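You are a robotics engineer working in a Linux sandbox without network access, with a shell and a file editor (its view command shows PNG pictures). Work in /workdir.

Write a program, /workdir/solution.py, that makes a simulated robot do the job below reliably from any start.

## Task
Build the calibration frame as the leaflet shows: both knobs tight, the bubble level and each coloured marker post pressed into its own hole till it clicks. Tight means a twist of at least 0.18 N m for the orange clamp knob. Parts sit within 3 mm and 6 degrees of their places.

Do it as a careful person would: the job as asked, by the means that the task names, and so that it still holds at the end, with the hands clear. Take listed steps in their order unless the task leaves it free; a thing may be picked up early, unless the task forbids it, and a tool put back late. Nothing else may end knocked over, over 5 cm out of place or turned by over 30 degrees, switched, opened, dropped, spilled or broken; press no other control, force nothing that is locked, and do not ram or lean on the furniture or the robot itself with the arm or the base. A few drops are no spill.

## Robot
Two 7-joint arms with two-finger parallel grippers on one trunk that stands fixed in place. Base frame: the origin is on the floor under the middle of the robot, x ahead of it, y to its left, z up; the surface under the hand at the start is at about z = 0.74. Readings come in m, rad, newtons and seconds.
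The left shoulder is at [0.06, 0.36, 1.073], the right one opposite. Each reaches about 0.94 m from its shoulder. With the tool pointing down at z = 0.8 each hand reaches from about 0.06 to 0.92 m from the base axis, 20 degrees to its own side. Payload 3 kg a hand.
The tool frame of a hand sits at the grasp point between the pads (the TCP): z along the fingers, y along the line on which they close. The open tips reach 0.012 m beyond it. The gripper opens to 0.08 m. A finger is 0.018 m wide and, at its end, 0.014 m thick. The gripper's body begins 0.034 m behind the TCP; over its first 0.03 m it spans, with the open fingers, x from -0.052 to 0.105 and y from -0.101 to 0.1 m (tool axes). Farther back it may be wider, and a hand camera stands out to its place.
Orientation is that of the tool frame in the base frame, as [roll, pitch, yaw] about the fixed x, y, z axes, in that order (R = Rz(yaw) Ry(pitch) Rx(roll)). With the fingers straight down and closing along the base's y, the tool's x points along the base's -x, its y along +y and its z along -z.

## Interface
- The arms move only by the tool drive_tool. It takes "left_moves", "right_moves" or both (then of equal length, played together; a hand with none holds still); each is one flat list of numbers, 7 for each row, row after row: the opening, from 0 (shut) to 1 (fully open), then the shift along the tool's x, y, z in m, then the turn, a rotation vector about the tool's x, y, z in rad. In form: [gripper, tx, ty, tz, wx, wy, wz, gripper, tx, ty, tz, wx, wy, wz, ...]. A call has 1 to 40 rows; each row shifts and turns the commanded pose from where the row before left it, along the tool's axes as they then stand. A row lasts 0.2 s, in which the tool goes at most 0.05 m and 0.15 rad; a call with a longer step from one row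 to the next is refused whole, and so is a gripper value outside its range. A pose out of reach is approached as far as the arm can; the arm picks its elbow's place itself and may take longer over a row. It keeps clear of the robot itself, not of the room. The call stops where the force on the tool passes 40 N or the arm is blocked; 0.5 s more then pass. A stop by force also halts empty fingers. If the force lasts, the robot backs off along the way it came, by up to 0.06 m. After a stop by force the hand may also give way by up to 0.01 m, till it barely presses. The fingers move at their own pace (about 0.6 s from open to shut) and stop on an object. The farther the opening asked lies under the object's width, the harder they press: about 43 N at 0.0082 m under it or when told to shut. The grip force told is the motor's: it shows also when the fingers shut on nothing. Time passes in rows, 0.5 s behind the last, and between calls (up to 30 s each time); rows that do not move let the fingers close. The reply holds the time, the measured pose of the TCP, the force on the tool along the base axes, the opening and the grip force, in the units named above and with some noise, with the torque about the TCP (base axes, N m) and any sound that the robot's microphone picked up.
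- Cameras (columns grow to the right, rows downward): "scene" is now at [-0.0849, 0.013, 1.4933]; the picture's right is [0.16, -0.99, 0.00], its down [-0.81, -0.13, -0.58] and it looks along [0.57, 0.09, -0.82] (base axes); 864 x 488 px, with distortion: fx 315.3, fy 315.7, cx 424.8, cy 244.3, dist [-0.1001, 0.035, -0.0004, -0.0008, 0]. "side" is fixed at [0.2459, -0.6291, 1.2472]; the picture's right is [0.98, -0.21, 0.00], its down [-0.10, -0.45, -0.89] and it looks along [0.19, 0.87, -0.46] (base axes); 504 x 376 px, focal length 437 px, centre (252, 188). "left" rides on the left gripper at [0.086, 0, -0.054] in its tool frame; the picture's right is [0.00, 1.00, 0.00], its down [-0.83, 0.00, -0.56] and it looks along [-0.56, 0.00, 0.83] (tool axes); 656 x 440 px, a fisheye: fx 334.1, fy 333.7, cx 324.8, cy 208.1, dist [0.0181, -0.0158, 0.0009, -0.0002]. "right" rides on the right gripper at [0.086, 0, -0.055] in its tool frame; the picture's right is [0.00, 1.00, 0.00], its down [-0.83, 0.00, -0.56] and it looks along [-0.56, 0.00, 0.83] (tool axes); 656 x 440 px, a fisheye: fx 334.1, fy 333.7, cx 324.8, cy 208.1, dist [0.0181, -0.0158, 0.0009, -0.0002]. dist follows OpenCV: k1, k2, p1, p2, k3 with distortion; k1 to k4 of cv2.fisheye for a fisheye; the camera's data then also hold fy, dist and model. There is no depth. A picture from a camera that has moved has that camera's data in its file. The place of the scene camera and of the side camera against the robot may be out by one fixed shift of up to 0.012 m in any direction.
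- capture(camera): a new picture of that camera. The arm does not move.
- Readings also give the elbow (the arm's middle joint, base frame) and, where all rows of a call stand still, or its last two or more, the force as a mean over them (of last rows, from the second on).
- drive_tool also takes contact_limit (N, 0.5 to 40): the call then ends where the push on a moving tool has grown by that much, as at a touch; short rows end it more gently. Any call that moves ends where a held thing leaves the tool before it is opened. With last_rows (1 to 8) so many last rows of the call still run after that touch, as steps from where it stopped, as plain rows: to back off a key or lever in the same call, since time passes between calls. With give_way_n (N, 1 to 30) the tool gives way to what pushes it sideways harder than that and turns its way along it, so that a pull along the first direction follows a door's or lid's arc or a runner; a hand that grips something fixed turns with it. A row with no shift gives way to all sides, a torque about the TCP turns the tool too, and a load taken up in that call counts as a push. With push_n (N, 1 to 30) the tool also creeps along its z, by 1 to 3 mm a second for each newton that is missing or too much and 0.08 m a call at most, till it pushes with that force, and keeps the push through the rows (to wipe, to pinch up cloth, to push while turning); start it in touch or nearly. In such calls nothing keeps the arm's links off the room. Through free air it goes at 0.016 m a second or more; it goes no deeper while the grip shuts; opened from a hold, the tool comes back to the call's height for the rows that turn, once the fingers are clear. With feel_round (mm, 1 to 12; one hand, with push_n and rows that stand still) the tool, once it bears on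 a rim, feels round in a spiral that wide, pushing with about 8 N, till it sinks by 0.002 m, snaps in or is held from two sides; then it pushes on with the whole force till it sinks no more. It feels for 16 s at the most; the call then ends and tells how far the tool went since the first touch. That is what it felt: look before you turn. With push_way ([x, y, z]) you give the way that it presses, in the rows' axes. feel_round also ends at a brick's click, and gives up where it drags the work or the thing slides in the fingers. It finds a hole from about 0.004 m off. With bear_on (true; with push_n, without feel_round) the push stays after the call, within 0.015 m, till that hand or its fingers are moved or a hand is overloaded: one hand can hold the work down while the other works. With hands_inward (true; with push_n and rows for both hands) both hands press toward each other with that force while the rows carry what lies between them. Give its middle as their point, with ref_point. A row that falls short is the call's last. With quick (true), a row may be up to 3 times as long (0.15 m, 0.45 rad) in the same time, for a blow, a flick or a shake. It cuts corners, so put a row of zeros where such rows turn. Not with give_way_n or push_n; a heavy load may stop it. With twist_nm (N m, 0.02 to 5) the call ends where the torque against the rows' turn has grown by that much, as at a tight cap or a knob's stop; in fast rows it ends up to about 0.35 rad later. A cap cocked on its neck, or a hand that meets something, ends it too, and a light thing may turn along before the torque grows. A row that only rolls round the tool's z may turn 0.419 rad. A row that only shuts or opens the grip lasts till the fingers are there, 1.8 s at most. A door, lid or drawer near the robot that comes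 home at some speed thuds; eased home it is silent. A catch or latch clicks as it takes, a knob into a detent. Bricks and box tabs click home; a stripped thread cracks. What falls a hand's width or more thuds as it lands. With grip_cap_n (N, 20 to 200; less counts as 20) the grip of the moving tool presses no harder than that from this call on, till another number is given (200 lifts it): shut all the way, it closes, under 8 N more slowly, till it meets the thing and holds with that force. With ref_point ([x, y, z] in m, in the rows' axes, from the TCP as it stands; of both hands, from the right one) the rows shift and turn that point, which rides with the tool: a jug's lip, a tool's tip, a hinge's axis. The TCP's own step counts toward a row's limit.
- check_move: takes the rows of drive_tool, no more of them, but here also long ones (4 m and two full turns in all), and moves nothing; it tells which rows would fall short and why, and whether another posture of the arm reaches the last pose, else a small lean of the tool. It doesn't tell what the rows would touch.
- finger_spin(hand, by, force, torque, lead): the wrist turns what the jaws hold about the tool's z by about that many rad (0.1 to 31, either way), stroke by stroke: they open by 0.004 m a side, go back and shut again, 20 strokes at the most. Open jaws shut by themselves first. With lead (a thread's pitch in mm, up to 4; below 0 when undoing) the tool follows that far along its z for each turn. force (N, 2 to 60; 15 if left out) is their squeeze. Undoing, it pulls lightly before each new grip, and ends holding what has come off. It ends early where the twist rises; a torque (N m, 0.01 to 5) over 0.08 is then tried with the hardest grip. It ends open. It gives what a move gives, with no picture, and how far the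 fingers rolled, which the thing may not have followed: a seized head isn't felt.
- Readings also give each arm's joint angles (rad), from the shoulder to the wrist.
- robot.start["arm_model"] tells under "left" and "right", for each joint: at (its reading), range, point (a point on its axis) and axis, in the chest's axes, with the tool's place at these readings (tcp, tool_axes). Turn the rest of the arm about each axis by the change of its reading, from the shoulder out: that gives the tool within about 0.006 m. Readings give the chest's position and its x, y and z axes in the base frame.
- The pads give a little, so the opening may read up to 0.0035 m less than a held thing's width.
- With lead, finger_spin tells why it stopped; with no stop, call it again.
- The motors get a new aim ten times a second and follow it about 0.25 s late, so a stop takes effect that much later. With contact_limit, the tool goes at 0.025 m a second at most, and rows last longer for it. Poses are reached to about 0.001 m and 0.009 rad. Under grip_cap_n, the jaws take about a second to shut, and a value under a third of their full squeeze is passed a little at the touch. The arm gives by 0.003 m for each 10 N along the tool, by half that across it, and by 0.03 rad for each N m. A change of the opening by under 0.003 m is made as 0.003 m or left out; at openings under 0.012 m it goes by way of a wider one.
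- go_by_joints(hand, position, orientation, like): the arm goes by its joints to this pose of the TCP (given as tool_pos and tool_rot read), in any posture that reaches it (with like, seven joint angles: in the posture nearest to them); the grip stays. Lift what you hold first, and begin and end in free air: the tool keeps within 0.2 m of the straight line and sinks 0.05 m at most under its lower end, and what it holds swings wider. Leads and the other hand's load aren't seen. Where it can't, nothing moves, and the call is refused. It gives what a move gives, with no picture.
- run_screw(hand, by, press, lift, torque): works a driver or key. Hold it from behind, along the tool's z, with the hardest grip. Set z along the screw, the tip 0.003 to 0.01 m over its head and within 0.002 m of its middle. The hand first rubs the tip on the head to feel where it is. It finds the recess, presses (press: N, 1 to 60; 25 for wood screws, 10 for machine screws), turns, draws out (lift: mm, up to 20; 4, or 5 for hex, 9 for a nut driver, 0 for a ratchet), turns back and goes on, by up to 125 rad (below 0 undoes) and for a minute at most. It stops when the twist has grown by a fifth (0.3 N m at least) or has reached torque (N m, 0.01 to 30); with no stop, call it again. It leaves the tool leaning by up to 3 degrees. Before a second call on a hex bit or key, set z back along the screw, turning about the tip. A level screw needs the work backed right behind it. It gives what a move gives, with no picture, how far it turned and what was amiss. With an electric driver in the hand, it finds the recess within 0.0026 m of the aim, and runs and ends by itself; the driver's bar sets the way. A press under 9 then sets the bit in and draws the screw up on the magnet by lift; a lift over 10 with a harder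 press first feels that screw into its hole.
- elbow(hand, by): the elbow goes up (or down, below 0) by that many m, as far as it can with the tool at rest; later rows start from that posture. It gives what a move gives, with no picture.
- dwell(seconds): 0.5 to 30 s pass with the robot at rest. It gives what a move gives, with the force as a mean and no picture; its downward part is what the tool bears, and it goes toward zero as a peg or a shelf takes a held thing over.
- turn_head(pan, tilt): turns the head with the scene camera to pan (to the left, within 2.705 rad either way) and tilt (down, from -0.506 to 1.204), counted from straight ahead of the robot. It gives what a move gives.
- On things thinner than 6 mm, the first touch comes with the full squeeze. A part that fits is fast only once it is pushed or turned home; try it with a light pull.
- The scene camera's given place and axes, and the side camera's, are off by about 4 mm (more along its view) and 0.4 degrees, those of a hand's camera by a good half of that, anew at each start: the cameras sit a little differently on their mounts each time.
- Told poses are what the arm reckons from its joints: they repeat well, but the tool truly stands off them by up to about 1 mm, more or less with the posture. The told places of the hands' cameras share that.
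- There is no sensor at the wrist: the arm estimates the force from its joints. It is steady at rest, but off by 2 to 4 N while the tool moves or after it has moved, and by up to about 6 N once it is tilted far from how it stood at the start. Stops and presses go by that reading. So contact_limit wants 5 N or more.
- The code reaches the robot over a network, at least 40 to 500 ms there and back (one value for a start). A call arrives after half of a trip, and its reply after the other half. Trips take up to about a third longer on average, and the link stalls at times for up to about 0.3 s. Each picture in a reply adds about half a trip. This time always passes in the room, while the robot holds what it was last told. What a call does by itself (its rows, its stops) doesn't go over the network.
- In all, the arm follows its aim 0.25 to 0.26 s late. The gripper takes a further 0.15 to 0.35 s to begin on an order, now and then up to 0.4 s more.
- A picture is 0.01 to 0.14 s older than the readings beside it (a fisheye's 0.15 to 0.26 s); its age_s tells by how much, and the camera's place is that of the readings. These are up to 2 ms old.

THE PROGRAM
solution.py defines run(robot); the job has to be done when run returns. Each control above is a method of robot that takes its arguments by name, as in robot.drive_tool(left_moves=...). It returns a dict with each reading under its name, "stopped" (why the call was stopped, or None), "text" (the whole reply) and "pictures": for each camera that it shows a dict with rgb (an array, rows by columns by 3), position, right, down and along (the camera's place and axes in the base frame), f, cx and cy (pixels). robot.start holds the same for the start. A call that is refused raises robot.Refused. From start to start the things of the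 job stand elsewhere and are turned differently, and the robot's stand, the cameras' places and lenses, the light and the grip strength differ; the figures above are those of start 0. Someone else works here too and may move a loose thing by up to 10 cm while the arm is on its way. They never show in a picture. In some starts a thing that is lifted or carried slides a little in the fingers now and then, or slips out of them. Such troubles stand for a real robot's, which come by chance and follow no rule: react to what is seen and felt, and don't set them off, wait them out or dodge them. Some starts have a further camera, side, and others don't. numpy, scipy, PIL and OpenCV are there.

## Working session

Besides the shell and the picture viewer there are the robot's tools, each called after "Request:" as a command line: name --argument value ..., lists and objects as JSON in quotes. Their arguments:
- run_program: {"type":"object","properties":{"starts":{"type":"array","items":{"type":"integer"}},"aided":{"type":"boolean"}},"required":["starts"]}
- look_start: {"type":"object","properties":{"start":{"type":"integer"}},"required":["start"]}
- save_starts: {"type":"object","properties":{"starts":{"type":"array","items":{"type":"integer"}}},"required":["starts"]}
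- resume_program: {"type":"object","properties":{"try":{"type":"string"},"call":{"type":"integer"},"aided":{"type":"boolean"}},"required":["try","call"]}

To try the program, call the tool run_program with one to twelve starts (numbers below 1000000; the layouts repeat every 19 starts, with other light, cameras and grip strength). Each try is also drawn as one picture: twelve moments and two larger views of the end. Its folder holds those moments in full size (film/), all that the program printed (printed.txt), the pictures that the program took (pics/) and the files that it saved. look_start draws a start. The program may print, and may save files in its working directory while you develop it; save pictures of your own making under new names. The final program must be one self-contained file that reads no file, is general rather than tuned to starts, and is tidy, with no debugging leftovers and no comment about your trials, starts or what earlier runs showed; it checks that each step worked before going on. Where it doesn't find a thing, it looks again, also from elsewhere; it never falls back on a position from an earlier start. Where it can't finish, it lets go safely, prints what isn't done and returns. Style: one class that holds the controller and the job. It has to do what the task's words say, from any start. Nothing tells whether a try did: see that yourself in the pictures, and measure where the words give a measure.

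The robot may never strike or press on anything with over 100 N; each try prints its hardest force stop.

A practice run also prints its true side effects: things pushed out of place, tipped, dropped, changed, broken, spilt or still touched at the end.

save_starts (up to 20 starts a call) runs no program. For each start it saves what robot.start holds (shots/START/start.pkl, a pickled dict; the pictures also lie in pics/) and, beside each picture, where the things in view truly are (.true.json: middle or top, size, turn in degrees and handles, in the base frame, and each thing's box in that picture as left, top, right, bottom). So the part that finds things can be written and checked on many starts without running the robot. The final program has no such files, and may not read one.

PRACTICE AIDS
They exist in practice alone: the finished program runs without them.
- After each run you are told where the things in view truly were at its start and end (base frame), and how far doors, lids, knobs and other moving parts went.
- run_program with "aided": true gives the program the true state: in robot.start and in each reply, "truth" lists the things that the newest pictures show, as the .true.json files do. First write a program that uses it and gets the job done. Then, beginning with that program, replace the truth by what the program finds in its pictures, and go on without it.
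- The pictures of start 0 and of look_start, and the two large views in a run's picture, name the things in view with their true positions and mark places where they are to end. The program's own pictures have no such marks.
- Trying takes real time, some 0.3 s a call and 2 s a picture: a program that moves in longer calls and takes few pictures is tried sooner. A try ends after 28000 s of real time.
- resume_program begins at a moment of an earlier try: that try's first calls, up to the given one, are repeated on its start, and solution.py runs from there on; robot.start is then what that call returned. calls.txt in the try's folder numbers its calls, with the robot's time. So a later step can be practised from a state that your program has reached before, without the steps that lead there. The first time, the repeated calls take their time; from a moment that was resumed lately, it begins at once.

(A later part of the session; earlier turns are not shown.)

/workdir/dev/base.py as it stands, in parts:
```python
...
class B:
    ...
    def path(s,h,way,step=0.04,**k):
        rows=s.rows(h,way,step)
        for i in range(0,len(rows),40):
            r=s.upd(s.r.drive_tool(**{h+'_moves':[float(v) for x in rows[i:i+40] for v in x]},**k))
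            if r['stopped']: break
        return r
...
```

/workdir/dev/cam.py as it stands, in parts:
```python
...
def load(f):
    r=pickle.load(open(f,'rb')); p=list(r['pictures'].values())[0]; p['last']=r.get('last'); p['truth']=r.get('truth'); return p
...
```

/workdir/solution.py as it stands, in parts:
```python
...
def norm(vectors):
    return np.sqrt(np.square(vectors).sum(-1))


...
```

```bash
cd /workdir; sed -n 1,140p dev/a_model.py
```

```text
"""Builds the calibration frame: corner piece, two arms, two knobs, bubble level and five posts.

The hand cameras find every part by fitting a model of it to their pictures. The corner piece is
put where both arms can work on the whole frame, and the parts follow in the leaflet's order.
Lengths are in metres, angles in radians, and poses are 4 x 4 matrices.
"""
from collections import namedtuple
from contextlib import suppress
from functools import lru_cache
from itertools import product
from types import SimpleNamespace

import cv2
import numpy as np
from scipy.ndimage import distance_transform_edt, gaussian_filter1d
from scipy.spatial import cKDTree
from scipy.spatial.transform import Rotation

TABLE = 0.74
HANDS = ("left", "right")
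SIDE = {"left": 1, "right": -1}
OTHER = {"left": "right", "right": "left"}
EX, EY, EZ = np.eye(3)
SAME = np.eye(4)
DOWN = np.diag([-1.0, 1.0, -1.0, 1.0])
SPINS = np.arange(24) * np.pi / 12


def changed(record, **values):
    return SimpleNamespace(**vars(record) | values)


def without(poses, name):
    return {other: frame for other, frame in poses.items() if other != name}


# ---------------------------------------------------------------- poses

def pose(place=(0, 0, 0), turn=(0, 0, 0)):
    """A pose from a place and either a rotation vector or a matrix of axes."""
    out = np.eye(4)
    turn = np.asarray(turn, float)
    out[:3, :3] = turn if turn.ndim == 2 else cv2.Rodrigues(turn)[0]
    out[:3, 3] = place
    return out


def flat(x, y, z, yaw=0.0):
    """Level poses; the arguments may be arrays."""
    x, y, z, yaw = np.broadcast_arrays(x, y, z, yaw)
    out = np.tile(SAME, x.shape + (1, 1))
    out[..., 0, 0] = out[..., 1, 1] = np.cos(yaw)
    out[..., 0, 1], out[..., 1, 0] = -np.sin(yaw), np.sin(yaw)
    out[..., :3, 3] = np.stack([x, y, z], -1)
    return out


def inverse(frames):
    return np.linalg.inv(frames)


def moved(frames, shift):
    out = frames.copy()
    out[..., :3, 3] += shift
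    return out


def carry(frames, points):
    """Points given in one or many frames, in the axes those frames are given in."""
    points = np.asarray(points, float)
    origins = frames[..., :3, 3] if points.ndim == 1 else frames[..., None, :3, 3]
    return points @ np.swapaxes(frames[..., :3, :3], -1, -2) + origins


def turn_of(frame):
    return Rotation.from_matrix(frame[:3, :3]).as_rotvec()


def yaw_of(frames):
    return np.arctan2(frames[..., 1, 0], frames[..., 0, 0])


def lean_of(frame):
    return np.arccos(np.clip(frame[2, 2], -1, 1))


def is_upright(frame):
    return frame[2, 2] > 0.7


def norm(vectors):
    return np.sqrt(np.square(vectors).sum(-1))


def unit(vectors):
    return vectors / (norm(vectors)[..., None] + 1e-12)


def wrap(angle):
    return (angle + np.pi) % (2 * np.pi) - np.pi


def gap_between(first, second):
    """How far two poses are apart, with a turn counted at a finger's length."""
    return norm(first[:3, 3] - second[:3, 3]) + 0.04 * norm(turn_of(inverse(first) @ second))


def ramp(value, zero, one):
    return np.clip((value - zero) / (one - zero), 0, 1)


def grid(*axes):
    return np.stack(np.meshgrid(*axes, indexing="ij"), -1).reshape(-1, len(axes))


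def spokes(count, first=0.0, last=2 * np.pi):
    angles = first + (np.arange(count) + 0.5) * (last - first) / count
    return np.stack([np.cos(angles), np.sin(angles), 0 * angles], 1)


# ---------------------------------------------------------------- solids

Solid = namedtuple("Solid", "kind centre half colour")
ROUND_AXES = {"box": 0, "rod": 2, "ball": 3}


def box(x, y, z, colour=None):
    limits = np.sort([x, y, z], axis=1)
    return Solid("box", limits.mean(1), np.diff(limits)[:, 0] / 2, colour)


def rod(radius, low, high, colour=None, x=0.0, y=0.0):
    half = np.array([radius, radius, (high - low) / 2])
    return Solid("rod", np.array([x, y, (low + high) / 2]), half, colour)


def ball(radius, z, colour=None):
    return Solid("ball", z * EZ, np.full(3, radius), colour)
```

```bash
cd /workdir; sed -n 140,403p dev/a_model.py; ls runs/049_start135/pics | grep png | sort -n | sed -n 11,62p | tr '\n' ' '
```

```text
def span(solid, eye, rays, grow):
    """Where the rays from the eye enter and leave the solid; they miss it if not near < far."""
    start, half, axes = eye - solid.centre, solid.half + grow, ROUND_AXES[solid.kind]
    rays = np.where(np.abs(rays) < 1e-9, 1e-9, rays)
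    low, high = (-half - start) / rays, (half - start) / rays
    near, far = np.minimum(low, high).max(-1), np.maximum(low, high).min(-1)
    if axes:
        rays, start = rays[..., :axes], start[:axes]
        a, b = (rays * rays).sum(-1), rays @ start
        root = np.sqrt(np.maximum(b * b - a * (start @ start - half[0] ** 2), 0))
        near, far = np.maximum(near, (-b - root) / a), np.minimum(far, (-b + root) / a)
    return near, far


def hidden(points, eye, blockers, grow=0.0015):
    """Which points lie behind one of the (pose, solids) blockers as seen from the eye."""
    out = np.zeros(points.shape[:-1], bool)
    for frame, solids in blockers:
        start, rays = (eye - frame[:3, 3]) @ frame[:3, :3], (points - eye) @ frame[:3, :3]
        for solid in solids:
            near, far = span(solid, start, rays, grow)
            out |= (near < far) & (near < 1) & (near > 0)
    return out


def distance(solid, points):
    """Distance of points from the solid, zero inside it."""
    offset = np.abs(points - solid.centre)
    if solid.kind == "ball":
        return np.maximum(norm(offset) - solid.half[0], 0)
    if solid.kind == "rod":
        offset = np.stack([norm(offset[..., :2]), offset[..., 2]], -1)
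    return norm(np.maximum(offset - solid.half[-offset.shape[-1]:], 0))


def skin(solid, pitch, grow=0.0):
    """Points on the surface of the solid."""
    half, axes = solid.half + grow, ROUND_AXES[solid.kind]
    points = grid(*(np.linspace(-h, h, int(2 * h / pitch) + 2) for h in half))
    points = points[np.isclose(np.abs(points), half).any(1)]
    if axes:
        points[:, :axes] = unit(points[:, :axes]) * np.abs(points[:, :axes]).max(1, keepdims=True)
    return points + solid.centre


# ---------------------------------------------------------------- the kit

Mark = namedtuple("Mark", "colour points along outward")
Probe = namedtuple("Probe", "colour points test")
Shape = namedtuple("Shape", "solids marks probes rests")

PLATE, SOCKET_TOP, BAR_TOP, STUD_TOP = 0.014, 0.022, 0.026, 0.037
DOWEL, STUD, BAR_START, BAR_HALF = 0.037, 0.069, 0.024, 0.013
HUB, WHEEL, KNOB_HEIGHT, LEVEL_HEIGHT = 0.004, 0.0274, 0.013, 0.020
PITCH, THREAD, TIGHT = 0.001, 0.006, 0.18
PIN, COLLAR, BALL = 0.0095, 0.026, 0.0095
RACK_TOP, RACK_HOLES = 0.014, 0.048 * np.arange(-2, 3)
ARMS = {"long arm": (0.245, 0.0), "short arm": (0.175, np.pi / 2)}
KNOBS = {"first knob": "long arm", "second knob": "short arm"}
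POSTS = {"green post": ("short arm", 0.118, 0.058), "red post": ("short arm", 0.158, 0.093),
         "yellow post": ("long arm", 0.175, 0.070), "white post": ("long arm", 0.125, 0.081),
         "blue post": ("long arm", 0.228, 0.106)}
STEPS = (("long arm",), ("short arm",), tuple(KNOBS), ("level",), ("green post", "red post"),
         ("yellow post", "blue post", "white post"))
PARTS = sum(STEPS, ())
LEAFLETS = ("leaflet", "other leaflet")


def circle(colour, centre, radius, directions, side=1):
    """A level arc with the colour inside it, or outside it if side is -1."""
    return Mark(colour, centre + radius * directions, np.cross(EZ, directions), side * directions)


def line(colour, start, end, outward):
    """A straight edge with the colour on the side away from outward."""
    start, end = np.array(start, float), np.array(end, float)
    count = int(np.clip(norm(end - start) / 0.003, 3, 30))
    points = start + np.linspace(0.06, 0.94, count)[:, None] * (end - start)
    return Mark(colour, points, np.tile(unit(end - start), (count, 1)), np.tile(outward, (count, 1)))


def outline(colour, corners, z):
    corners = np.array([(x, y, z) for x, y in corners])
    return [line(colour, a, b, np.cross(unit(b - a), EZ)) for a, b in zip(corners, np.roll(corners, -1, 0))]


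def patch(colour, points):
    """Points that have to show the colour."""
    return Probe(colour, np.array(points, float)[:, None], "has")


def halo(colour, marks, every, gap):
    """Places beside the edges that must not show the colour both at their top and on the table."""
    points = np.vstack([(mark.points + gap * mark.outward)[every // 3::every] for mark in marks])
    return Probe(colour, np.stack([points, points * (1, 1, 0)], 1), "lacks")


def colour_of(post):
    return post.split()[0]


def by_ball(post):
    """Whether a post's stem is too short for the pads."""
    return POSTS[post][2] < 0.066


def corner_shape():
    solids = [box((-0.025, 0.086), (-0.025, 0.025), (0, PLATE)), box((-0.025, 0.025), (0.025, 0.086), (0, PLATE)),
              box((0.025, 0.0375), (0.025, 0.0375), (0, PLATE)), rod(0.0185, PLATE, SOCKET_TOP)]
    for x, y in np.eye(2):
        solids += [rod(0.003, PLATE, SOCKET_TOP, None, x * DOWEL, y * DOWEL),
                   rod(0.003, PLATE, STUD_TOP, None, x * STUD, y * STUD)]
    marks = outline("grey", [(-0.025, -0.025), (0.086, -0.025), (0.086, 0.025), (0.05, 0.025),
                             (0.025, 0.05), (0.025, 0.086), (-0.025, 0.086)], PLATE)
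    leg = grid((0.019, 0.05, 0.08, -0.019), (0.019, -0.019), [PLATE])
    probes = [patch("grey", np.vstack([leg, leg[2:6, [1, 0, 2]]])), halo("grey", marks, 8, 0.006)]
    return Shape(solids, marks, probes, [SAME])


def arm_shape(name):
    end, wide = ARMS[name][0], (-BAR_HALF, BAR_HALF)
    feet = (0.095, end - 0.007)
    solids = [box((BAR_START, end), wide, (PLATE, BAR_TOP), "black")]
    solids += [box((x - 0.006, x + 0.006), wide, (0, PLATE), "black") for x in feet]
    marks, rings = [], []
    for post, (arm, x, _) in POSTS.items():
        if arm == name:
            centre = np.array([x, 0, BAR_TOP])
            ends = np.vstack([spokes(8, -0.8, 0.8), -spokes(8, -0.8, 0.8)])
            marks += [circle("bright", centre, 0.0084, spokes(28), -1), circle("bright", centre, 0.0107, ends)]
            rings.append(patch(colour_of(post), centre + 0.0095 * spokes(6)))
    bar = grid(np.roll(np.linspace(BAR_START + 0.006, end - 0.004, 7), -2), (-0.007, 0.007), [0.02])
    sides = outline("black", [(BAR_START, wide[0]), (end, wide[0]), (end, wide[1]), (BAR_START, wide[1])], BAR_TOP)
    on_its_sides = [pose(BAR_HALF * EZ, roll * EX) for roll in (-np.pi / 2, np.pi / 2)]
    rests = [SAME, *on_its_sides, pose(BAR_TOP * EZ, np.pi * EX)]
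    soles = grid(np.add.outer(feet, (-0.004, 0.004)).ravel(), (-0.0105, 0.0105), [0.002])
    probes = [patch("black", bar), halo("black", sides, 5, 0.006), patch("dark", soles)]
    return Shape(solids, marks, probes + rings, rests)


def post_shape(name):
    length, colour = POSTS[name][2], colour_of(name)
    solids = [rod(0.0073, PIN, COLLAR, colour), rod(0.004, COLLAR, length - 2 * BALL + 0.001, colour),
              ball(BALL, length - BALL, "pearl"), rod(0.0028, 0, PIN)]
    body = np.r_[0.018, 0.013, 0.023, np.linspace(0.03, length - 0.024, 3)]
    around = 0.016 * spokes(6) + (COLLAR + length - 2 * BALL) / 2 * EZ
    probes = [patch(colour, body[:, None] * EZ), patch("grey", (length - BALL) * EZ + 0.005 * spokes(4)),
              Probe(colour.replace("white", "grey"), around[:, None], "lacks")]
    slope = (BALL - 0.0073) / (length - BALL - PIN)
    return Shape(solids, [], probes, [pose((0.0073 - slope * PIN) * EZ, (np.pi / 2 - slope) * EY)])


def knob_shape():
    top = KNOB_HEIGHT * EZ
    rim = circle("orange", top, WHEEL / 2, spokes(8))
    probes = [patch("orange", top + 0.009 * spokes(8)), halo("orange", [rim], 1, 0.005)]
    solids = [rod(WHEEL / 2, HUB, KNOB_HEIGHT, "orange"), rod(0.009, 0, HUB)]
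    return Shape(solids, [circle("black", top, 0.0031, spokes(12))], probes, [SAME])


def level_shape():
    vial = circle("lime", LEVEL_HEIGHT * EZ, 0.0105, spokes(36))
    face = Probe("lime", (LEVEL_HEIGHT * EZ + 0.007 * spokes(8))[:, None], "faces")
    probes = [face, halo("lime", [vial], 4, 0.005)]
    return Shape([rod(0.013, 0, LEVEL_HEIGHT)], [vial], probes, [SAME])


def fallen_level_shape():
    """On its back or side, the level shows mostly its white housing."""
    level, back, side = level_shape(), pose(LEVEL_HEIGHT * EZ, np.pi * EY), pose(0.013 * EZ, np.pi / 2 * EY)
    tops = np.stack([0.008 * spokes(8), 0.006 * spokes(8)[:, ::-1] + (-0.012, 0, 0.01)], 1)
    probes = [Probe("grey", tops, "has"), halo("grey", level.marks, 4, 0.01), level.probes[0]]
    return Shape([rod(0.013, 0, LEVEL_HEIGHT, "pearl")], level.marks, probes, [back, *flat(0, 0, 0, SPINS[::2]) @ side])


def rack_shape():
    sides = outline("wood", [(-0.128, -0.019), (0.128, -0.019), (0.128, 0.019), (-0.128, 0.019)], RACK_TOP)
    probes = [patch("wood", grid((0.024, -0.122, -0.072, 0.072, 0.122), (-0.012, 0.012), [RACK_TOP])),
              halo("wood", sides, 6, 0.006)]
    return Shape([box((-0.128, 0.128), (-0.019, 0.019), (0, RACK_TOP), "wood")], [], probes, [SAME])


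def leaflet_shape():
    """The sheet stands along z of its own frame and rests leaning back."""
    marks = [line("grey", (0, y, 0), (0, y + 0.14, 0), -EZ) for y in (-0.21, -0.07, 0.07)]
    marks += [line("grey", (0, y, 0), (0, y, 0.12), np.sign(y) * EY) for y in (-0.21, 0.21)]
    foot = grid([0], np.roll(np.linspace(-0.2, 0.2, 11), 6), [0.01])
    flank = grid([0], (-0.2, 0.2), (0.01, 0.04, 0.07))
    before = foot - (0.007, 0, 0.02)
    probes = [Probe("grey", np.stack([foot, before], 1), "step"), patch("table", before),
              Probe("grey", np.stack([flank, flank * (1, 1.11, 1)], 1), "step")]
    return Shape([box((0, 0.004), (-0.21, 0.21), (0, 0.33))], marks, probes, [pose(turn=0.61 * EY)])


def pads_shape():
    """The edges of the dark pads of a wide open hand, in the tool's frame turned upside down."""
    marks = []
    for side in (-1, 1):
        flip = np.array([1, side, 1])
        for start, end, outward in (((-0.009, 0.0491, 0.004), (-0.009, 0.049, -0.008), EY),
                                    ((0.007, 0.0483, 0.0052), (-0.006, 0.0483, 0.0052), EY),
                                    ((-0.009, 0.043, -0.0095), (-0.009, 0.048, -0.0095), -EZ)):
            marks.append(line("dark", flip * start, flip * end, flip * outward))
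    return Shape([], marks, [], [])


SHAPES = {"corner": corner_shape(), "level": level_shape(), "fallen level": fallen_level_shape(),
          "rack": rack_shape(), "pads": pads_shape(),
          **{name: arm_shape(name) for name in ARMS}, **{name: knob_shape() for name in KNOBS},
          **{name: post_shape(name) for name in POSTS}, **{name: leaflet_shape() for name in LEAFLETS}}


@lru_cache(None)
def cloud(name, pitch=0.005):
    return np.vstack([skin(solid, pitch) for solid in SHAPES[name].solids])


@lru_cache(None)
def middle_of(name):
    return cloud(name).mean(0) if name in ARMS or name == "corner" else cloud(name).mean(0) * EZ


def base_of(name):
    """The part that this one is fitted to."""
    return POSTS[name][0] if name in POSTS else "corner"


def seat_of(name):
    """Where a part belongs, in the frame of the part it is fitted to."""
    if name in ARMS:
        return flat(0, 0, 0, ARMS[name][1])
    if name in POSTS:
        return pose((POSTS[name][1], 0, BAR_TOP - PIN))
    if name in KNOBS:
        return seat_of(KNOBS[name]) @ pose((STUD, 0, BAR_TOP))
    return pose(PLATE * EZ)


def assembled(corner, names=PARTS):
    """The poses of the corner piece and of these parts once they are fitted."""
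    poses = {"corner": corner}
    for name in PARTS:
        poses[name] = poses[base_of(name)] @ seat_of(name)
    return {name: poses[name] for name in ("corner", *names)}


PAD = 0.0035 * EZ


def finger_solids(opening):
    solids = []
    for side in (-1, 1):
        gap = side * opening / 2
        solids += [box((-0.009, 0.009), (gap, gap + side * 0.014), (-0.005, 0.012)),
                   box((-0.01, 0.01), (gap + side * 0.008, gap + side * 0.021), (-0.015, -0.005)),
                   box((-0.011, 0.011), (gap + side * 0.011, gap + side * 0.027), (-0.034, -0.015))]
    return solids


PALM = [box((-0.021, 0.021), (-0.104, 0.104), (-0.05, -0.034)), box((-0.031, 0.031), (-0.104, 0.104), (-0.125, -0.05)),
        box((-0.053, -0.02), (-0.019, 0.019), (-0.083, -0.043)), box((-0.047, 0.047), (-0.09, 0.09), (-0.165, -0.105)),
        rod(0.055, -0.3, -0.165)]
CAMERA = [box((0.07, 0.112), (-0.017, 0.017), (-0.082, -0.046)), box((0.025, 0.08), (-0.006, 0.006), (-0.098, -0.066))]
033_right.png 037_right.png 041_right.png 045_right.png 052_left.png 073_left.png 077_left.png 090_left.png 103_left.png 107_left.png 121_left.png 134_left.png 138_left.png 153_left.png 173_left.png 177_left.png 191_left.png 217_left.png 220_left.png 224_left.png 227_left.png 230_left.png 235_right.png 239_right.png 242_right.png 245_right.png 248_right.png 256_right.png 274_right.png 279_right.png 290_right.png 306_right.png 314_left.png 322_right.png 344_right.png 385_right.png 389_right.png 410_right.png 515_left.png 518_left.png 521_left.png 524_left.png 527_left.png 533_right.png 536_right.png 539_right.png 542_right.png 545_right.png 551_right.png 569_right.png 572_right.png 584_right.png 
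```

```bash
cd /workdir; cat > dev/t47.py <<'E'
import pickle,sys,numpy as np,cv2
sys.path.insert(0,'/workdir')
import solution as S
P,E,scene,fixes,tc=pickle.load(open(sys.argv[1]+'/data.pkl','rb'))
pt=np.array([float(x) for x in sys.argv[2].split(',')])
tiles=[]
for n in map(int,sys.argv[3:]):
    pic=P[n][0]
    rel=pt-np.array(pic['position'])
    c=np.array([rel@pic['right'],rel@pic['down'],rel@pic['along']])
    r=np.hypot(c[0],c[1]); th=np.arctan2(r,c[2])
    u=pic['cx']+pic['f']*th*c[0]/r; v=pic['cy']+pic['f']*th*c[1]/r
    h=int(pic['f']*0.04/np.linalg.norm(rel))
    M=np.array([[200/h,0,200-u*200/h],[0,200/h,200-v*200/h]])
    t=cv2.warpAffine(np.asarray(pic['rgb']),M,(400,400),flags=cv2.INTER_CUBIC)
    t=(255*(t/255.)**0.7).astype(np.uint8)
    cv2.putText(t,'p%d'%n,(5,20),0,0.7,(255,255,0),2)
    tiles.append(t)
while len(tiles)%4: tiles.append(0*tiles[0])
im=np.vstack([np.hstack(tiles[i:i+4]) for i in range(0,len(tiles),4)])
cv2.imwrite('/tmp/m.png',im[...,::-1])
E
python dev/t47.py runs/049_start135 0.566,-0.06,0.772 17 20 22 29 36 37 42 43 54 57 58 61
```

```text
(no output)
```

View /tmp/m.png

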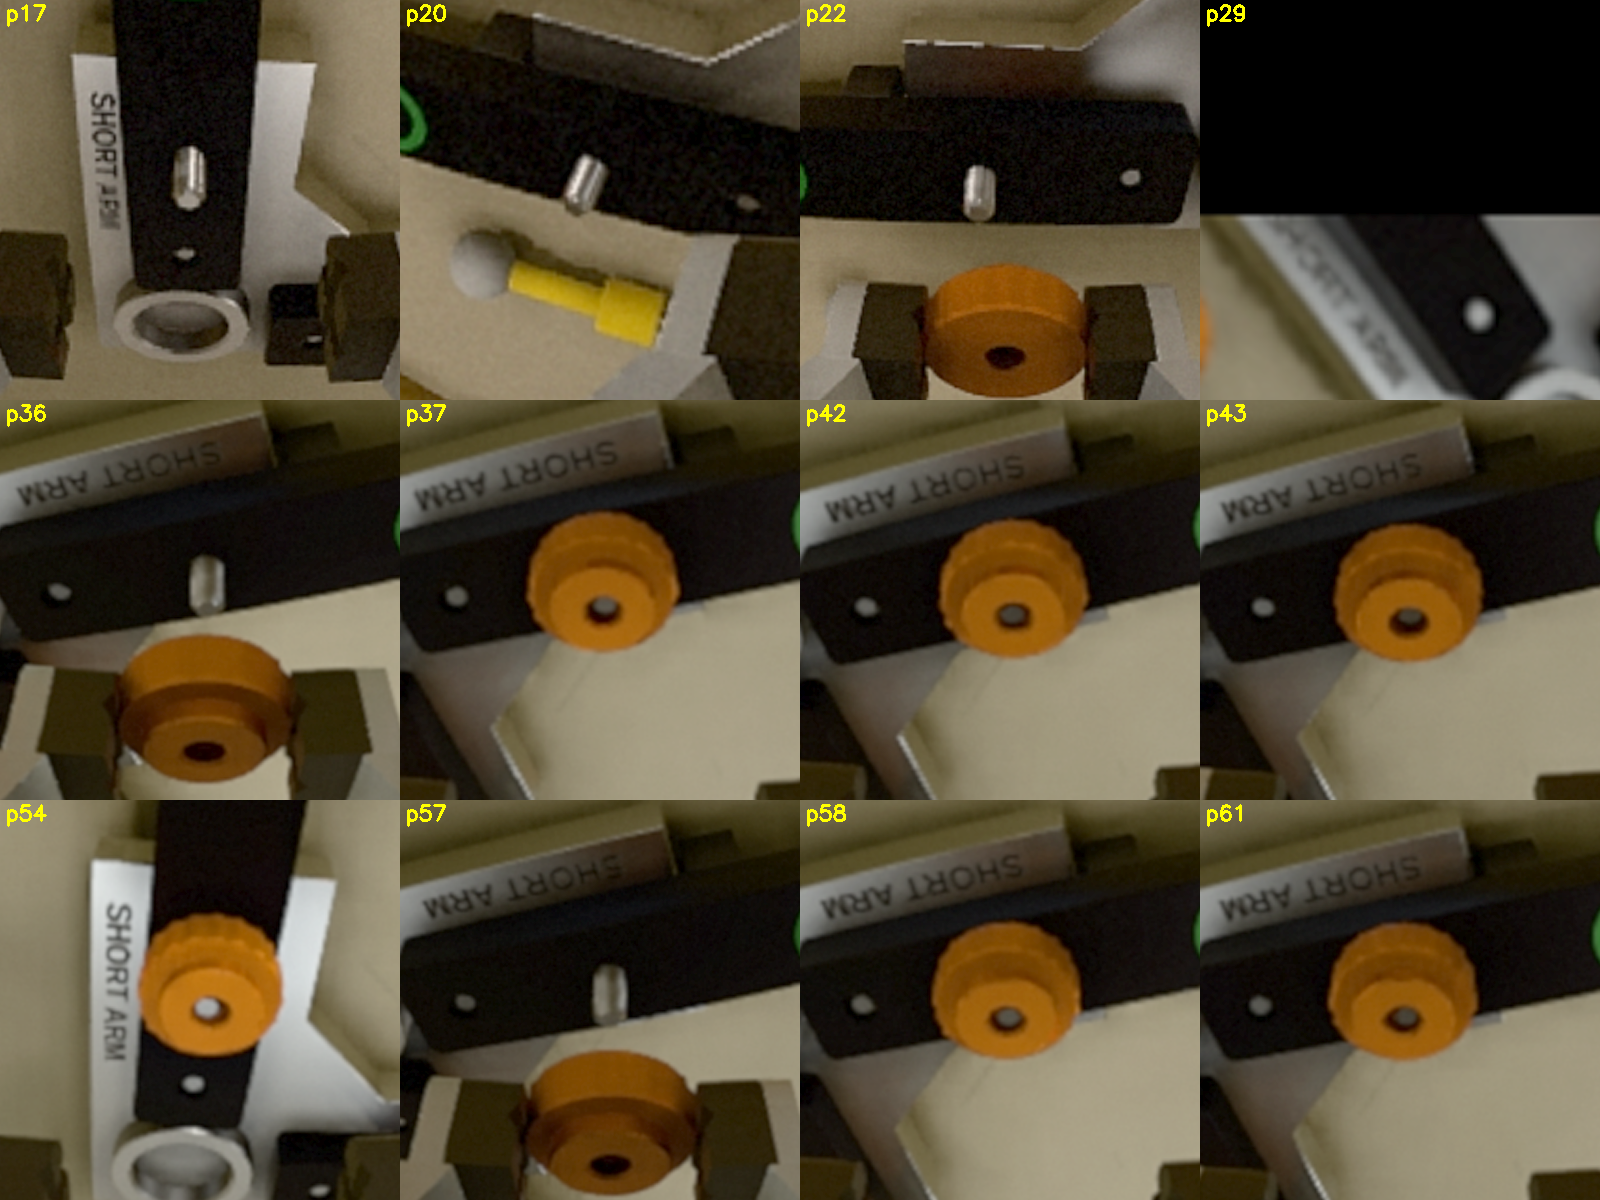

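```bash
cd /workdir; mkdir -p dev/bak11; cp dev/[abcd]_*.py dev/bak11/; cat dev/c_plan.py
```

```text
# ---------------------------------------------------------------- grips

Grip = namedtuple("Grip", "tools width opening fits cost upright", defaults=[True])
Plan = namedtuple("Plan", "cost picker grip pick placer place")

TILTS = (0.0, 0.26, -0.26, 0.52, -0.44, 0.78)
STROKE_SPINS = 4
PLAY, WIDEST = 0.014, 0.08
NO_PLAN = Plan(np.inf, None, None, None, None, None)


def low_tools(x, floor, yaws, tilt):
    """Tool poses that pinch above x with the fingertips at the floor's height."""
    height = floor + 0.004 * np.cos(tilt) + 0.009 * abs(np.sin(tilt))
    return flat(x, 0, height, yaws) @ DOWN @ pose(turn=tilt * EY) @ pose(-0.008 * EZ)


def lying_grips(name):
    """A lying post is handed over by its collar. Its ball, ends and pin serve to lay it elsewhere."""
    length, level = POSTS[name][2], inverse(SHAPES[name].rests[0])
    places = [(0.0145, 0, 0.0146, play, TILTS, cost) for play, cost in ((PLAY, 0), (0.008, 1))]
    places += [(length - BALL, off, 2 * BALL, PLAY, TILTS, 1) for off in (0, -0.4, 0.4)]
    places += [(length / 2, np.pi / 2, length, min(PLAY, WIDEST - length), TILTS, 1.5)] * (length < WIDEST - 0.008)
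    places += [(-0.001, off, 0.0056, 0.009, TILTS[:5], 4) for off in (0, -0.25, 0.25)]
    return [Grip(level @ low_tools(x, 0.0015, [yaw + flip], tilt), width, width + play,
                 x == 0.0145 and flip == tilt == 0, cost + abs(tilt), False)
            for x, yaw, width, play, tilts, cost in places for flip in (0, np.pi) for tilt in tilts]


def upright_grips(name):
    """An upright post is held by its stem under the ball, or by the ball if the stem is too short."""
    ball_height = POSTS[name][2] - BALL
    height, width, tilts = ball_height - 0.021, 0.008, TILTS[:5]
    if by_ball(name):
        height, width, tilts = ball_height, 2 * BALL, TILTS[:1]
    return [Grip(flat(0, 0, height, SPINS) @ DOWN @ pose(turn=tilt * EY) @ pose(-0.0035 * EZ),
                 width, 2 * BALL + PLAY, True, 4 * abs(tilt)) for tilt in tilts]


def fallen_grips(name):
    """An arm on its side or back is taken far from its holes, where the other hand will take it over."""
    *sides, back = SHAPES[name].rests[1:]
    thick = BAR_TOP - PLATE if name == "long arm" else BAR_TOP
    holds = [(rest, low_tools(0.168, 0.005, [yaw], np.cos(yaw) * tilt), thick, 1 + tilt)
             for rest, yaw, tilt in product(sides, (0, np.pi), (0, 0.26, 0.52))]
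    holds += [(back, low_tools(x, 0.002, [yaw], tilt), 2 * BAR_HALF, 2 - tilt + (x < 0.1))
              for x, yaw, tilt in product((0.04, 0.125, 0.168), (0, np.pi), (0.35, -0.2))]
    return [Grip(inverse(rest) @ moved(tools, carry(rest, (BAR_TOP - width / 2) * EZ) * EY),
                 width, width + PLAY, False, cost, False) for rest, tools, width, cost in holds]


@lru_cache(None)
def grips_of(name, upright=True):
    """The ways to hold a part; a grip's tool poses, in the part's frame, differ by spins of a round part."""
    if name in POSTS:
        return upright_grips(name) if upright else lying_grips(name)
    if name == "corner":
        return [Grip(low_tools(0, PLATE + 0.0018, [yaw], tilt), 0.037, 0.037 + PLAY, True, 8 * abs(tilt))
                for yaw in (-np.pi / 4, 3 * np.pi / 4) for tilt in TILTS[:4]]
    if name in ARMS and not upright:
        return fallen_grips(name)
    if name in ARMS:
        return [Grip(low_tools(x, PLATE + 0.0018, [yaw], tilt), 2 * BAR_HALF, 2 * BAR_HALF + PLAY,
                     x < 0.09 and tilt < 0.6, 3 * abs(tilt))
                for x in (0.078, 0.125, ARMS[name][0] - 0.035) for yaw in (0, np.pi) for tilt in TILTS]
    floor, width = (0.0135, 0.026) if name == "level" else (0.0025, WHEEL)
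    return [Grip(low_tools(0, 0.0025 if tilt else floor, SPINS, tilt), width, width + PLAY, tilt == 0, abs(tilt))
            for tilt in TILTS]


# ---------------------------------------------------------------- reach and clearance

FINE = 0.0025
CLUTTER_HEIGHT = 0.08
ON_SITE = 0.012
SHOULDERS = {hand: np.array([0.06, 0.36 * SIDE[hand], 1.073]) for hand in HANDS}
PARKED = {hand: pose((0.3, 0.55 * SIDE[hand], 1.1)) @ DOWN for hand in HANDS}


def posture(hand, tools):
    """For tool poses: the distance from shoulder to wrist, the last joint's twist and the tool's heading."""
    along = tools[..., :3, 2]
    arm = tools[..., :3, 3] - 0.207 * along - SHOULDERS[hand]
    outward = arm * (1, 1, 0)
    outward = unit(outward - along * (outward * along).sum(-1, keepdims=True))
    twist = np.arctan2(*(-(outward * tools[..., :3, axis]).sum(-1) for axis in (1, 0)))
    twist = wrap(twist + SIDE[hand] * np.pi / 4)
    return norm(arm - 0.088 * outward), twist, twist + np.arctan2(arm[..., 1], arm[..., 0])


@lru_cache(None)
def hand_cloud(opening):
    fingers = [skin(solid, 0.007) for solid in finger_solids(opening)]
    return np.vstack(fingers + [skin(solid, 0.02, 0.003) for solid in PALM + CAMERA])


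def relief(scene, left_out=()):
    """Two height maps of what stands on the table: with a narrow and with a wide margin."""
    heights = np.kron(scene.clutter, np.full((2, 2), CLUTTER_HEIGHT)).astype(np.float32)
    for name, frame in scene.poses.items():
        if name not in left_out:
            points = carry(frame, cloud(name))
            np.maximum.at(heights, cell_of(points, FINE), (points[:, 2] - TABLE).astype(np.float32))
    margins = ((np.ones((3, 3), np.uint8), 0.001), (cv2.getStructuringElement(cv2.MORPH_ELLIPSE, (11, 11)), 0.006))
    return [TABLE + cv2.dilate(heights + np.float32(above) * (heights > 0), around) for around, above in margins]


def intrusion(heights, frames, points):
    """How deep the points of each frame reach into the height map."""
    points = carry(frames, points)
    return (heights[cell_of(points, FINE)] - points[..., 2]).max(-1)


def effort(scene, maps, hand, tools, opening, watched=None):
    """What speaks against each tool pose; infinite where the hand can't get there."""
    stretch, twist, _ = posture(hand, tools)
    cost = 2 * ramp(stretch, 0.66, 0.708) + (twist / 2.6) ** 4 + ramp(-SIDE[hand] * tools[:, 1, 3], 0, 0.3)
    cost[(np.abs(stretch - 0.504) > 0.204) | (np.abs(twist) > 2.6)] = np.inf
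    for heights, penalty in zip(maps, (np.inf, 1.5)):
        possible = np.flatnonzero(np.isfinite(cost))
        cost[possible[intrusion(heights, tools[possible], hand_cloud(opening)) > 0]] += penalty
    if watched is not None:
        sight = watched + np.linspace(0.1, 1, 20)[:, None, None] * (carry(tools, (0.086, 0, -0.075)) - watched)
        cost += (maps[1][cell_of(sight, FINE)] > sight[..., 2]).any(0)
    for tried_hand, tried in scene.failures:
        if tried_hand == hand:
            cost += 3 * ((norm(tools[:, :3, 3] - tried[:3, 3]) < 0.02) & (norm(tools[:, :3, 0] - tried[:3, 0]) < 0.4))
    return cost


def best_tool(scene, maps, hand, name, frame, grip, sweep=0):
    """The cost and the best spin of a grip on a part at this pose, with room to turn by so many spins."""
    watched = carry(frame, 0.02 * EZ if name in POSTS else middle_of(name) + 0.01 * EZ)
    costs = effort(scene, maps, hand, frame @ grip.tools, grip.opening, watched)
    costs = np.mean([np.roll(costs, k) for k in range(sweep + 1)], 0)
    return costs.min(), grip.tools[costs.argmin()]


# ---------------------------------------------------------------- plans

def cheapest(plans):
    return min([NO_PLAN, *plans], key=lambda plan: plan.cost)


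def picks_of(scene, name, fitting=False):
    """The feasible ways to take a part from where it is, as (cost, hand, grip, tool)."""
    frame, maps = scene.poses[name], relief(scene, [name])
    for grip, hand in product(grips_of(name, is_upright(frame)), HANDS):
        if grip.fits or not fitting:
            cost, tool = best_tool(scene, maps, hand, name, frame, grip)
            if np.isfinite(cost):
                yield cost + grip.cost, hand, grip, tool


def turns_over(name, grip):
    """Whether a part held like this can be passed to the other hand."""
    return name in ARMS or grip.fits and (not grip.upright or grip.cost == 0)


def plan_carry(scene, name, picks, goal, left_out=(), sweep=0):
    """The best way to bring a part to the goal; it changes hands if it has to stand up or lie down."""
    maps, plans = relief(scene, [name, *left_out]), []
    for pick_cost, picker, grip, pick in picks:
        placer, final = picker, grip
        if is_upright(goal) != grip.upright:
            placer, final = OTHER[picker], grips_of(name, not grip.upright)[0]
        if final is grip or turns_over(name, grip):
            cost, place = best_tool(scene, maps, placer, name, goal, final, sweep)
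            plans.append(Plan(pick_cost + cost, picker, grip, pick, placer, place))
    return cheapest(plans)


def plan_meeting(scene, name, tools):
    """A pose for a part at which the hands, with these tool poses in its frame, lean towards each other."""
    left, right = (tools[hand][:3, 2] for hand in HANDS)
    across, up, maps = unit(right - left), -unit(left + right), relief(scene, [name])
    places = grid(np.arange(0.42, 0.68, 0.03), np.arange(-0.15, 0.25, 0.03), TABLE + np.arange(0.09, 0.24, 0.02))
    frames = flat(*places.T) @ pose(turn=np.stack([np.cross(across, up), across, up])) @ pose(-middle_of(name) * EX)
    costs = 12 * places[:, 2] + 6 * ramp(scene.depth[cell_of(places)], 0.15, 0.03) + 2 * np.abs(places[:, 1])
    costs += 1.5 * ramp(distances(without(scene.poses, name))[cell_of(places)], 0.07, 0)
    costs += sum(effort(scene, maps, hand, moved(frames @ tools[hand], -0.015 * EZ), 0.04) for hand in HANDS)
    costs[intrusion(maps[1], frames, cloud(name, 0.02)) > -0.015] = np.inf
    if np.isinf(costs.min()):
        raise RuntimeError(f"there is no room to pass the {name} from hand to hand")
    return frames[costs.argmin()]


def plan_fit(scene, name, picks=None):
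    """The best way to bring a part straight to its seat."""
    picks = picks_of(scene, name, fitting=True) if picks is None else picks
    seat = scene.poses[base_of(name)] @ seat_of(name)
    return plan_carry(scene, name, picks, seat, ("corner", KNOBS.get(name)), STROKE_SPINS * (name in KNOBS))


def with_pose(scene, poses):
    return changed(scene, poses=scene.poses | poses)


def best_apart(states, costs, count, apart):
    """The cheapest (x, y, yaw) states that are not close to each other."""
    for _ in range(count):
        if np.isfinite(costs.min()):
            state = states[costs.argmin()]
            near = norm(states[:, :2] - state[:2]) + 0.15 * np.abs(wrap(states[:, 2] - state[2])) < apart
            yield costs.min(), state
            costs = np.where(near, np.inf, costs)


def room_on(scene, poses, rim=0.02):
    """For each cell, how far it is from these things, from clutter and from the table's rim."""
    return np.minimum.reduce([distances(poses), scene.depth - rim, CELL * distance_transform_edt(scene.clutter == 0)])


def plan_aside(scene, name, picks, rest):
    """A free place on the table from which a part can be fitted, and the way to lay it there."""
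    whole = assembled(scene.site)
    others = without(scene.poses, name)
    room = np.minimum(room_on(scene, others), distances(whole))
    yaws = SPINS[::3 if name in ARMS or rest[2, 2] < 0.99 else 24]
    states = grid(np.arange(0.3, 0.85, 0.02), np.arange(-0.5, 0.6, 0.02), yaws)
    frames = flat(states[:, 0], states[:, 1], TABLE, states[:, 2]) @ rest
    free, middles = room[cell_of(carry(frames, cloud(name, 0.03)))].min(1), carry(frames, middle_of(name))
    tall = distances(others | whole, 0.05)[cell_of(middles)]
    costs = np.where(free < 0.025, np.inf, 3 * ramp(free, 0.06, 0.025) + 2 * ramp(tall, 0.13, 0.05) + strain(middles))
    costs += 2 * norm(middles - scene.poses[name][:3, 3])
    options, built = [(NO_PLAN, None)], {part: whole[part] for part in ("corner", *PARTS[:PARTS.index(name)])}
    for cost, (x, y, yaw) in best_apart(states, costs, 24, 0.07):
        spot = flat(x, y, TABLE, yaw) @ rest
        plan = plan_carry(scene, name, picks, spot)
        if np.isfinite(plan.cost):
            onward = min(plan_fit(with_pose(scene, built | {name: spot}), name).cost, 20)
            options.append((plan._replace(cost=cost + plan.cost + onward), spot))
    return min(options, key=lambda option: option[0].cost)


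def plan_righting(scene):
    """How to lay the fallen level down tilted as far as a hand can lean, so that it tips onto its next face."""
    frame, maps, options = scene.poses["level"], relief(scene, ["level"]), []
    centre, level = carry(frame, middle_of("level")), grips_of("level")[0]
    headings = np.arctan2(frame[1, 2], frame[0, 2]) + SPINS[::2 if lean_of(frame) > 3 else 12]
    for hand, tilt in product(HANDS, TILTS):
        tools = moved(low_tools(0, 0.0025, headings, tilt), (*centre[:2], max(centre[2] - 0.013, TABLE)))
        costs = effort(scene, maps, hand, tools, level.opening, centre)
        for (tool, cost), last in product(zip(tools, costs), (min(TILTS), max(TILTS))):
            turn = np.clip(last - tilt, -lean_of(frame), lean_of(frame)) * tool[:3, 1]
            tipped = displaced(frame, centre, np.r_[0 * EZ, turn])
            options.append((cost + 8 * lean_of(tipped), hand, inverse(frame) @ tool, tipped))
    cost, hand, pick, tipped = min(options, key=lambda option: option[0])
    rest = moved(tipped, -np.r_[centre[:2], carry(tipped, cloud("level"))[:, 2].min()])
    grip = level._replace(tools=flat(0, 0, 0, SPINS) @ pick, fits=False, upright=is_upright(rest))
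    return plan_aside(scene, "level", [(cost, hand, grip, pick)], rest)


def plan_drag(scene, name):
    """How shut fingertips, bearing on a part, can draw it out into the open: (cost, hand, tool, shift)."""
    points, maps, shifts = carry(scene.poses[name], cloud(name)), relief(scene, [name]), 0.04 * spokes(24)
    passed = points + np.linspace(0.2, 1, 5)[:, None, None, None] * shifts[:, None]
    room = room_on(scene, without(scene.poses, name))[cell_of(passed)]
    shift = shifts[np.sqrt(np.clip(room, 0, 0.1)).mean((0, 2)).argmax()]
    spots = CELLS[distances({name: scene.poses[name]}).ravel() < 0.006]
    tools = flat(spots[:, :1], spots[:, 1:2], TABLE + 0.012, SPINS[::2]).reshape(-1, 4, 4) @ DOWN
    tops = intrusion(relief(scene, without(scene.poses, name))[0], tools, grid([0], (-0.006, 0, 0.006), [0.012]))
    tools, options = moved(tools, tops[:, None] * EZ)[tops > 0.4 * tops.max()], []
    for hand in HANDS:
        costs = sum(effort(scene, maps, hand, moved(tools, share * shift), 0) for share in (0, 0.5, 1))
        costs += 100 * norm(tools[:, :2, 3] - points.mean(0)[:2]) - 200 * tools[:, 2, 3]
        options.append((costs.min(), hand, tools[costs.argmin()], shift))
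    return min(options, key=lambda option: option[0])


def strain(points):
    """How hard it is for the farther of the two hands to get to the points."""
    farther = np.max([norm((points - shoulder)[..., :2]) for shoulder in SHOULDERS.values()], 0)
    return np.square(ramp(farther, 0.62, 1.02)) * 4


def plan_tightening(scene):
    """One hand holds the long arm's end while the other turns the knobs: (cost, holder, hold, tools by knob)."""
    options, arm = [(np.inf, None, None, None)], scene.poses["long arm"]
    leans = ((0, 0.44), (0, 0.7), (np.pi, -0.26), (np.pi, -0.44), (0, -0.44), (np.pi, 0.7))
    holds = np.vstack([low_tools(0.228, PLATE + 0.0018, [yaw], tilt) for yaw, tilt in leans])
    maps, share = relief(scene, ("corner", *ARMS, *KNOBS)), np.linspace(0, 1, 20)[:, None]
    for holder in HANDS:
        turner = OTHER[holder]
        turns = {knob: best_tool(scene, maps, turner, knob, scene.poses[knob], grips_of(knob)[0], STROKE_SPINS)
                 for knob in KNOBS}
        lanes = cKDTree(np.vstack([(1 - share) * scene.poses[knob][:2, 3] + share * end[:2] for knob in KNOBS
                                   for end in (SHOULDERS[turner], PARKED[turner][:2, 3])]))
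        for hold, cost in zip(holds, effort(scene, maps, holder, arm @ holds, 2 * BAR_HALF + PLAY)):
            forearm = (1 - share) * carry(arm @ hold, -0.22 * EZ) + share * SHOULDERS[holder]
            gap = min(lanes.query(carry(arm @ hold, hand_cloud(0.04))[::3, :2])[0].min() - 0.12,
                      lanes.query(forearm[:, :2])[0].min() - 0.17)
            if gap > -0.025:
                cost += 100 * max(0.02 - gap, 0) + 20 * (gap < 0.003) + sum(turn[0] for turn in turns.values())
                options.append((cost, holder, hold, {knob: turn[1] for knob, turn in turns.items()}))
    return min(options, key=lambda option: option[0])


@lru_cache(None)
def footprint(name):
    """Points in the corner's frame that must be clear of this part before it is its turn."""
    earlier = assembled(SAME, [arm for arm in ARMS if PARTS.index(arm) < PARTS.index(name)])
    points = [carry(frame, cloud(part, 0.02)) for part, frame in earlier.items()]
    jaws = grid((0.07, 0.085, 0.228), (-0.04, -0.027, 0.027, 0.04), [0])
    points += [carry(earlier[arm], jaws[jaws[:, 0] < ARMS[arm][0]]) for arm in ARMS if arm in earlier]
    return np.unique(np.round(np.vstack(points) * (1, 1, 0), 3), axis=0)


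def in_the_way(scene, name, sites, margin):
    """Whether a loose part lies where the frame is to be, for each of these poses of the corner."""
    return distances({name: scene.poses[name]})[cell_of(carry(sites, footprint(name)))].min(-1) < margin


def site_cost(scene, site):
    """What it takes to build the frame with the corner at this pose, step by step."""
    cost, whole = 0.0, assembled(site)
    gone = {name: pose((2, 2, TABLE)) for name in PARTS if in_the_way(scene, name, site, 0.018)}
    if gap_between(site, scene.poses["corner"]) > ON_SITE:
        cost += plan_carry(with_pose(scene, gone), "corner", picks_of(scene, "corner"), site).cost
    scene = with_pose(scene, gone | {"corner": site})
    for name in PARTS:
        if np.isinf(cost):
            break
        step = plan_fit(scene, name).cost
        if np.isinf(step):
            step = plan_fit(scene, name, [(4, hand, grips_of(name)[0], None) for hand in HANDS]).cost
            if name not in gone:
                step += 6 * (name in POSTS and is_upright(scene.poses[name])) + 6 * (not any(picks_of(scene, name)))
        scene = with_pose(scene, {name: whole[name]})
        cost += step + (plan_tightening(scene)[0] if name == "second knob" else 0)
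    return cost


def plan_site(scene):
    """Where to put the corner piece so that the frame can be built with the least trouble."""
    corner = scene.poses["corner"]
    elsewhere = grid(np.arange(0.32, 0.8, 0.015), np.arange(-0.15, 0.45, 0.015), SPINS)
    states = np.vstack([[*corner[:2, 3], yaw_of(corner)], elsewhere])
    sites = flat(states[:, 0], states[:, 1], TABLE, states[:, 2])
    fixed = {name: frame for name, frame in scene.poses.items() if name in (*LEAFLETS, "rack")}
    room = room_on(scene, fixed, 0.01)
    work = carry(sites, np.array([frame[:3, 3] for name, frame in assembled(SAME).items() if name not in ARMS]))
    costs = strain(work).sum(1) / 2 + ramp(distances(scene.poses, 0.07)[cell_of(work)], 0.13, 0.06).sum(1)
    costs += 3 * ramp(np.abs(np.cos(states[:, 2])), 0.6, 1) + 3 * norm(states[:, :2] - corner[:2, 3])
    costs[room[cell_of(carry(sites, footprint("level")))].min(1) < 0.02] = np.inf
    keep = np.isfinite(costs)
    for name in PARTS:
        costs[keep] += 4 * in_the_way(scene, name, sites[keep], 0.018)
    costs[0] -= 1
    best = (np.inf, None)
    for rank, (_, (x, y, yaw)) in enumerate(best_apart(states, costs, 60, 0.045)):
        if rank >= 12 and np.isfinite(best[0]):
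            break
        site = flat(x, y, TABLE, yaw)
        cost = site_cost(scene, site) + 3 * norm(site[:3, 3] - corner[:3, 3])
        best = min(best, (cost, site), key=lambda entry: entry[0])
    return best
```

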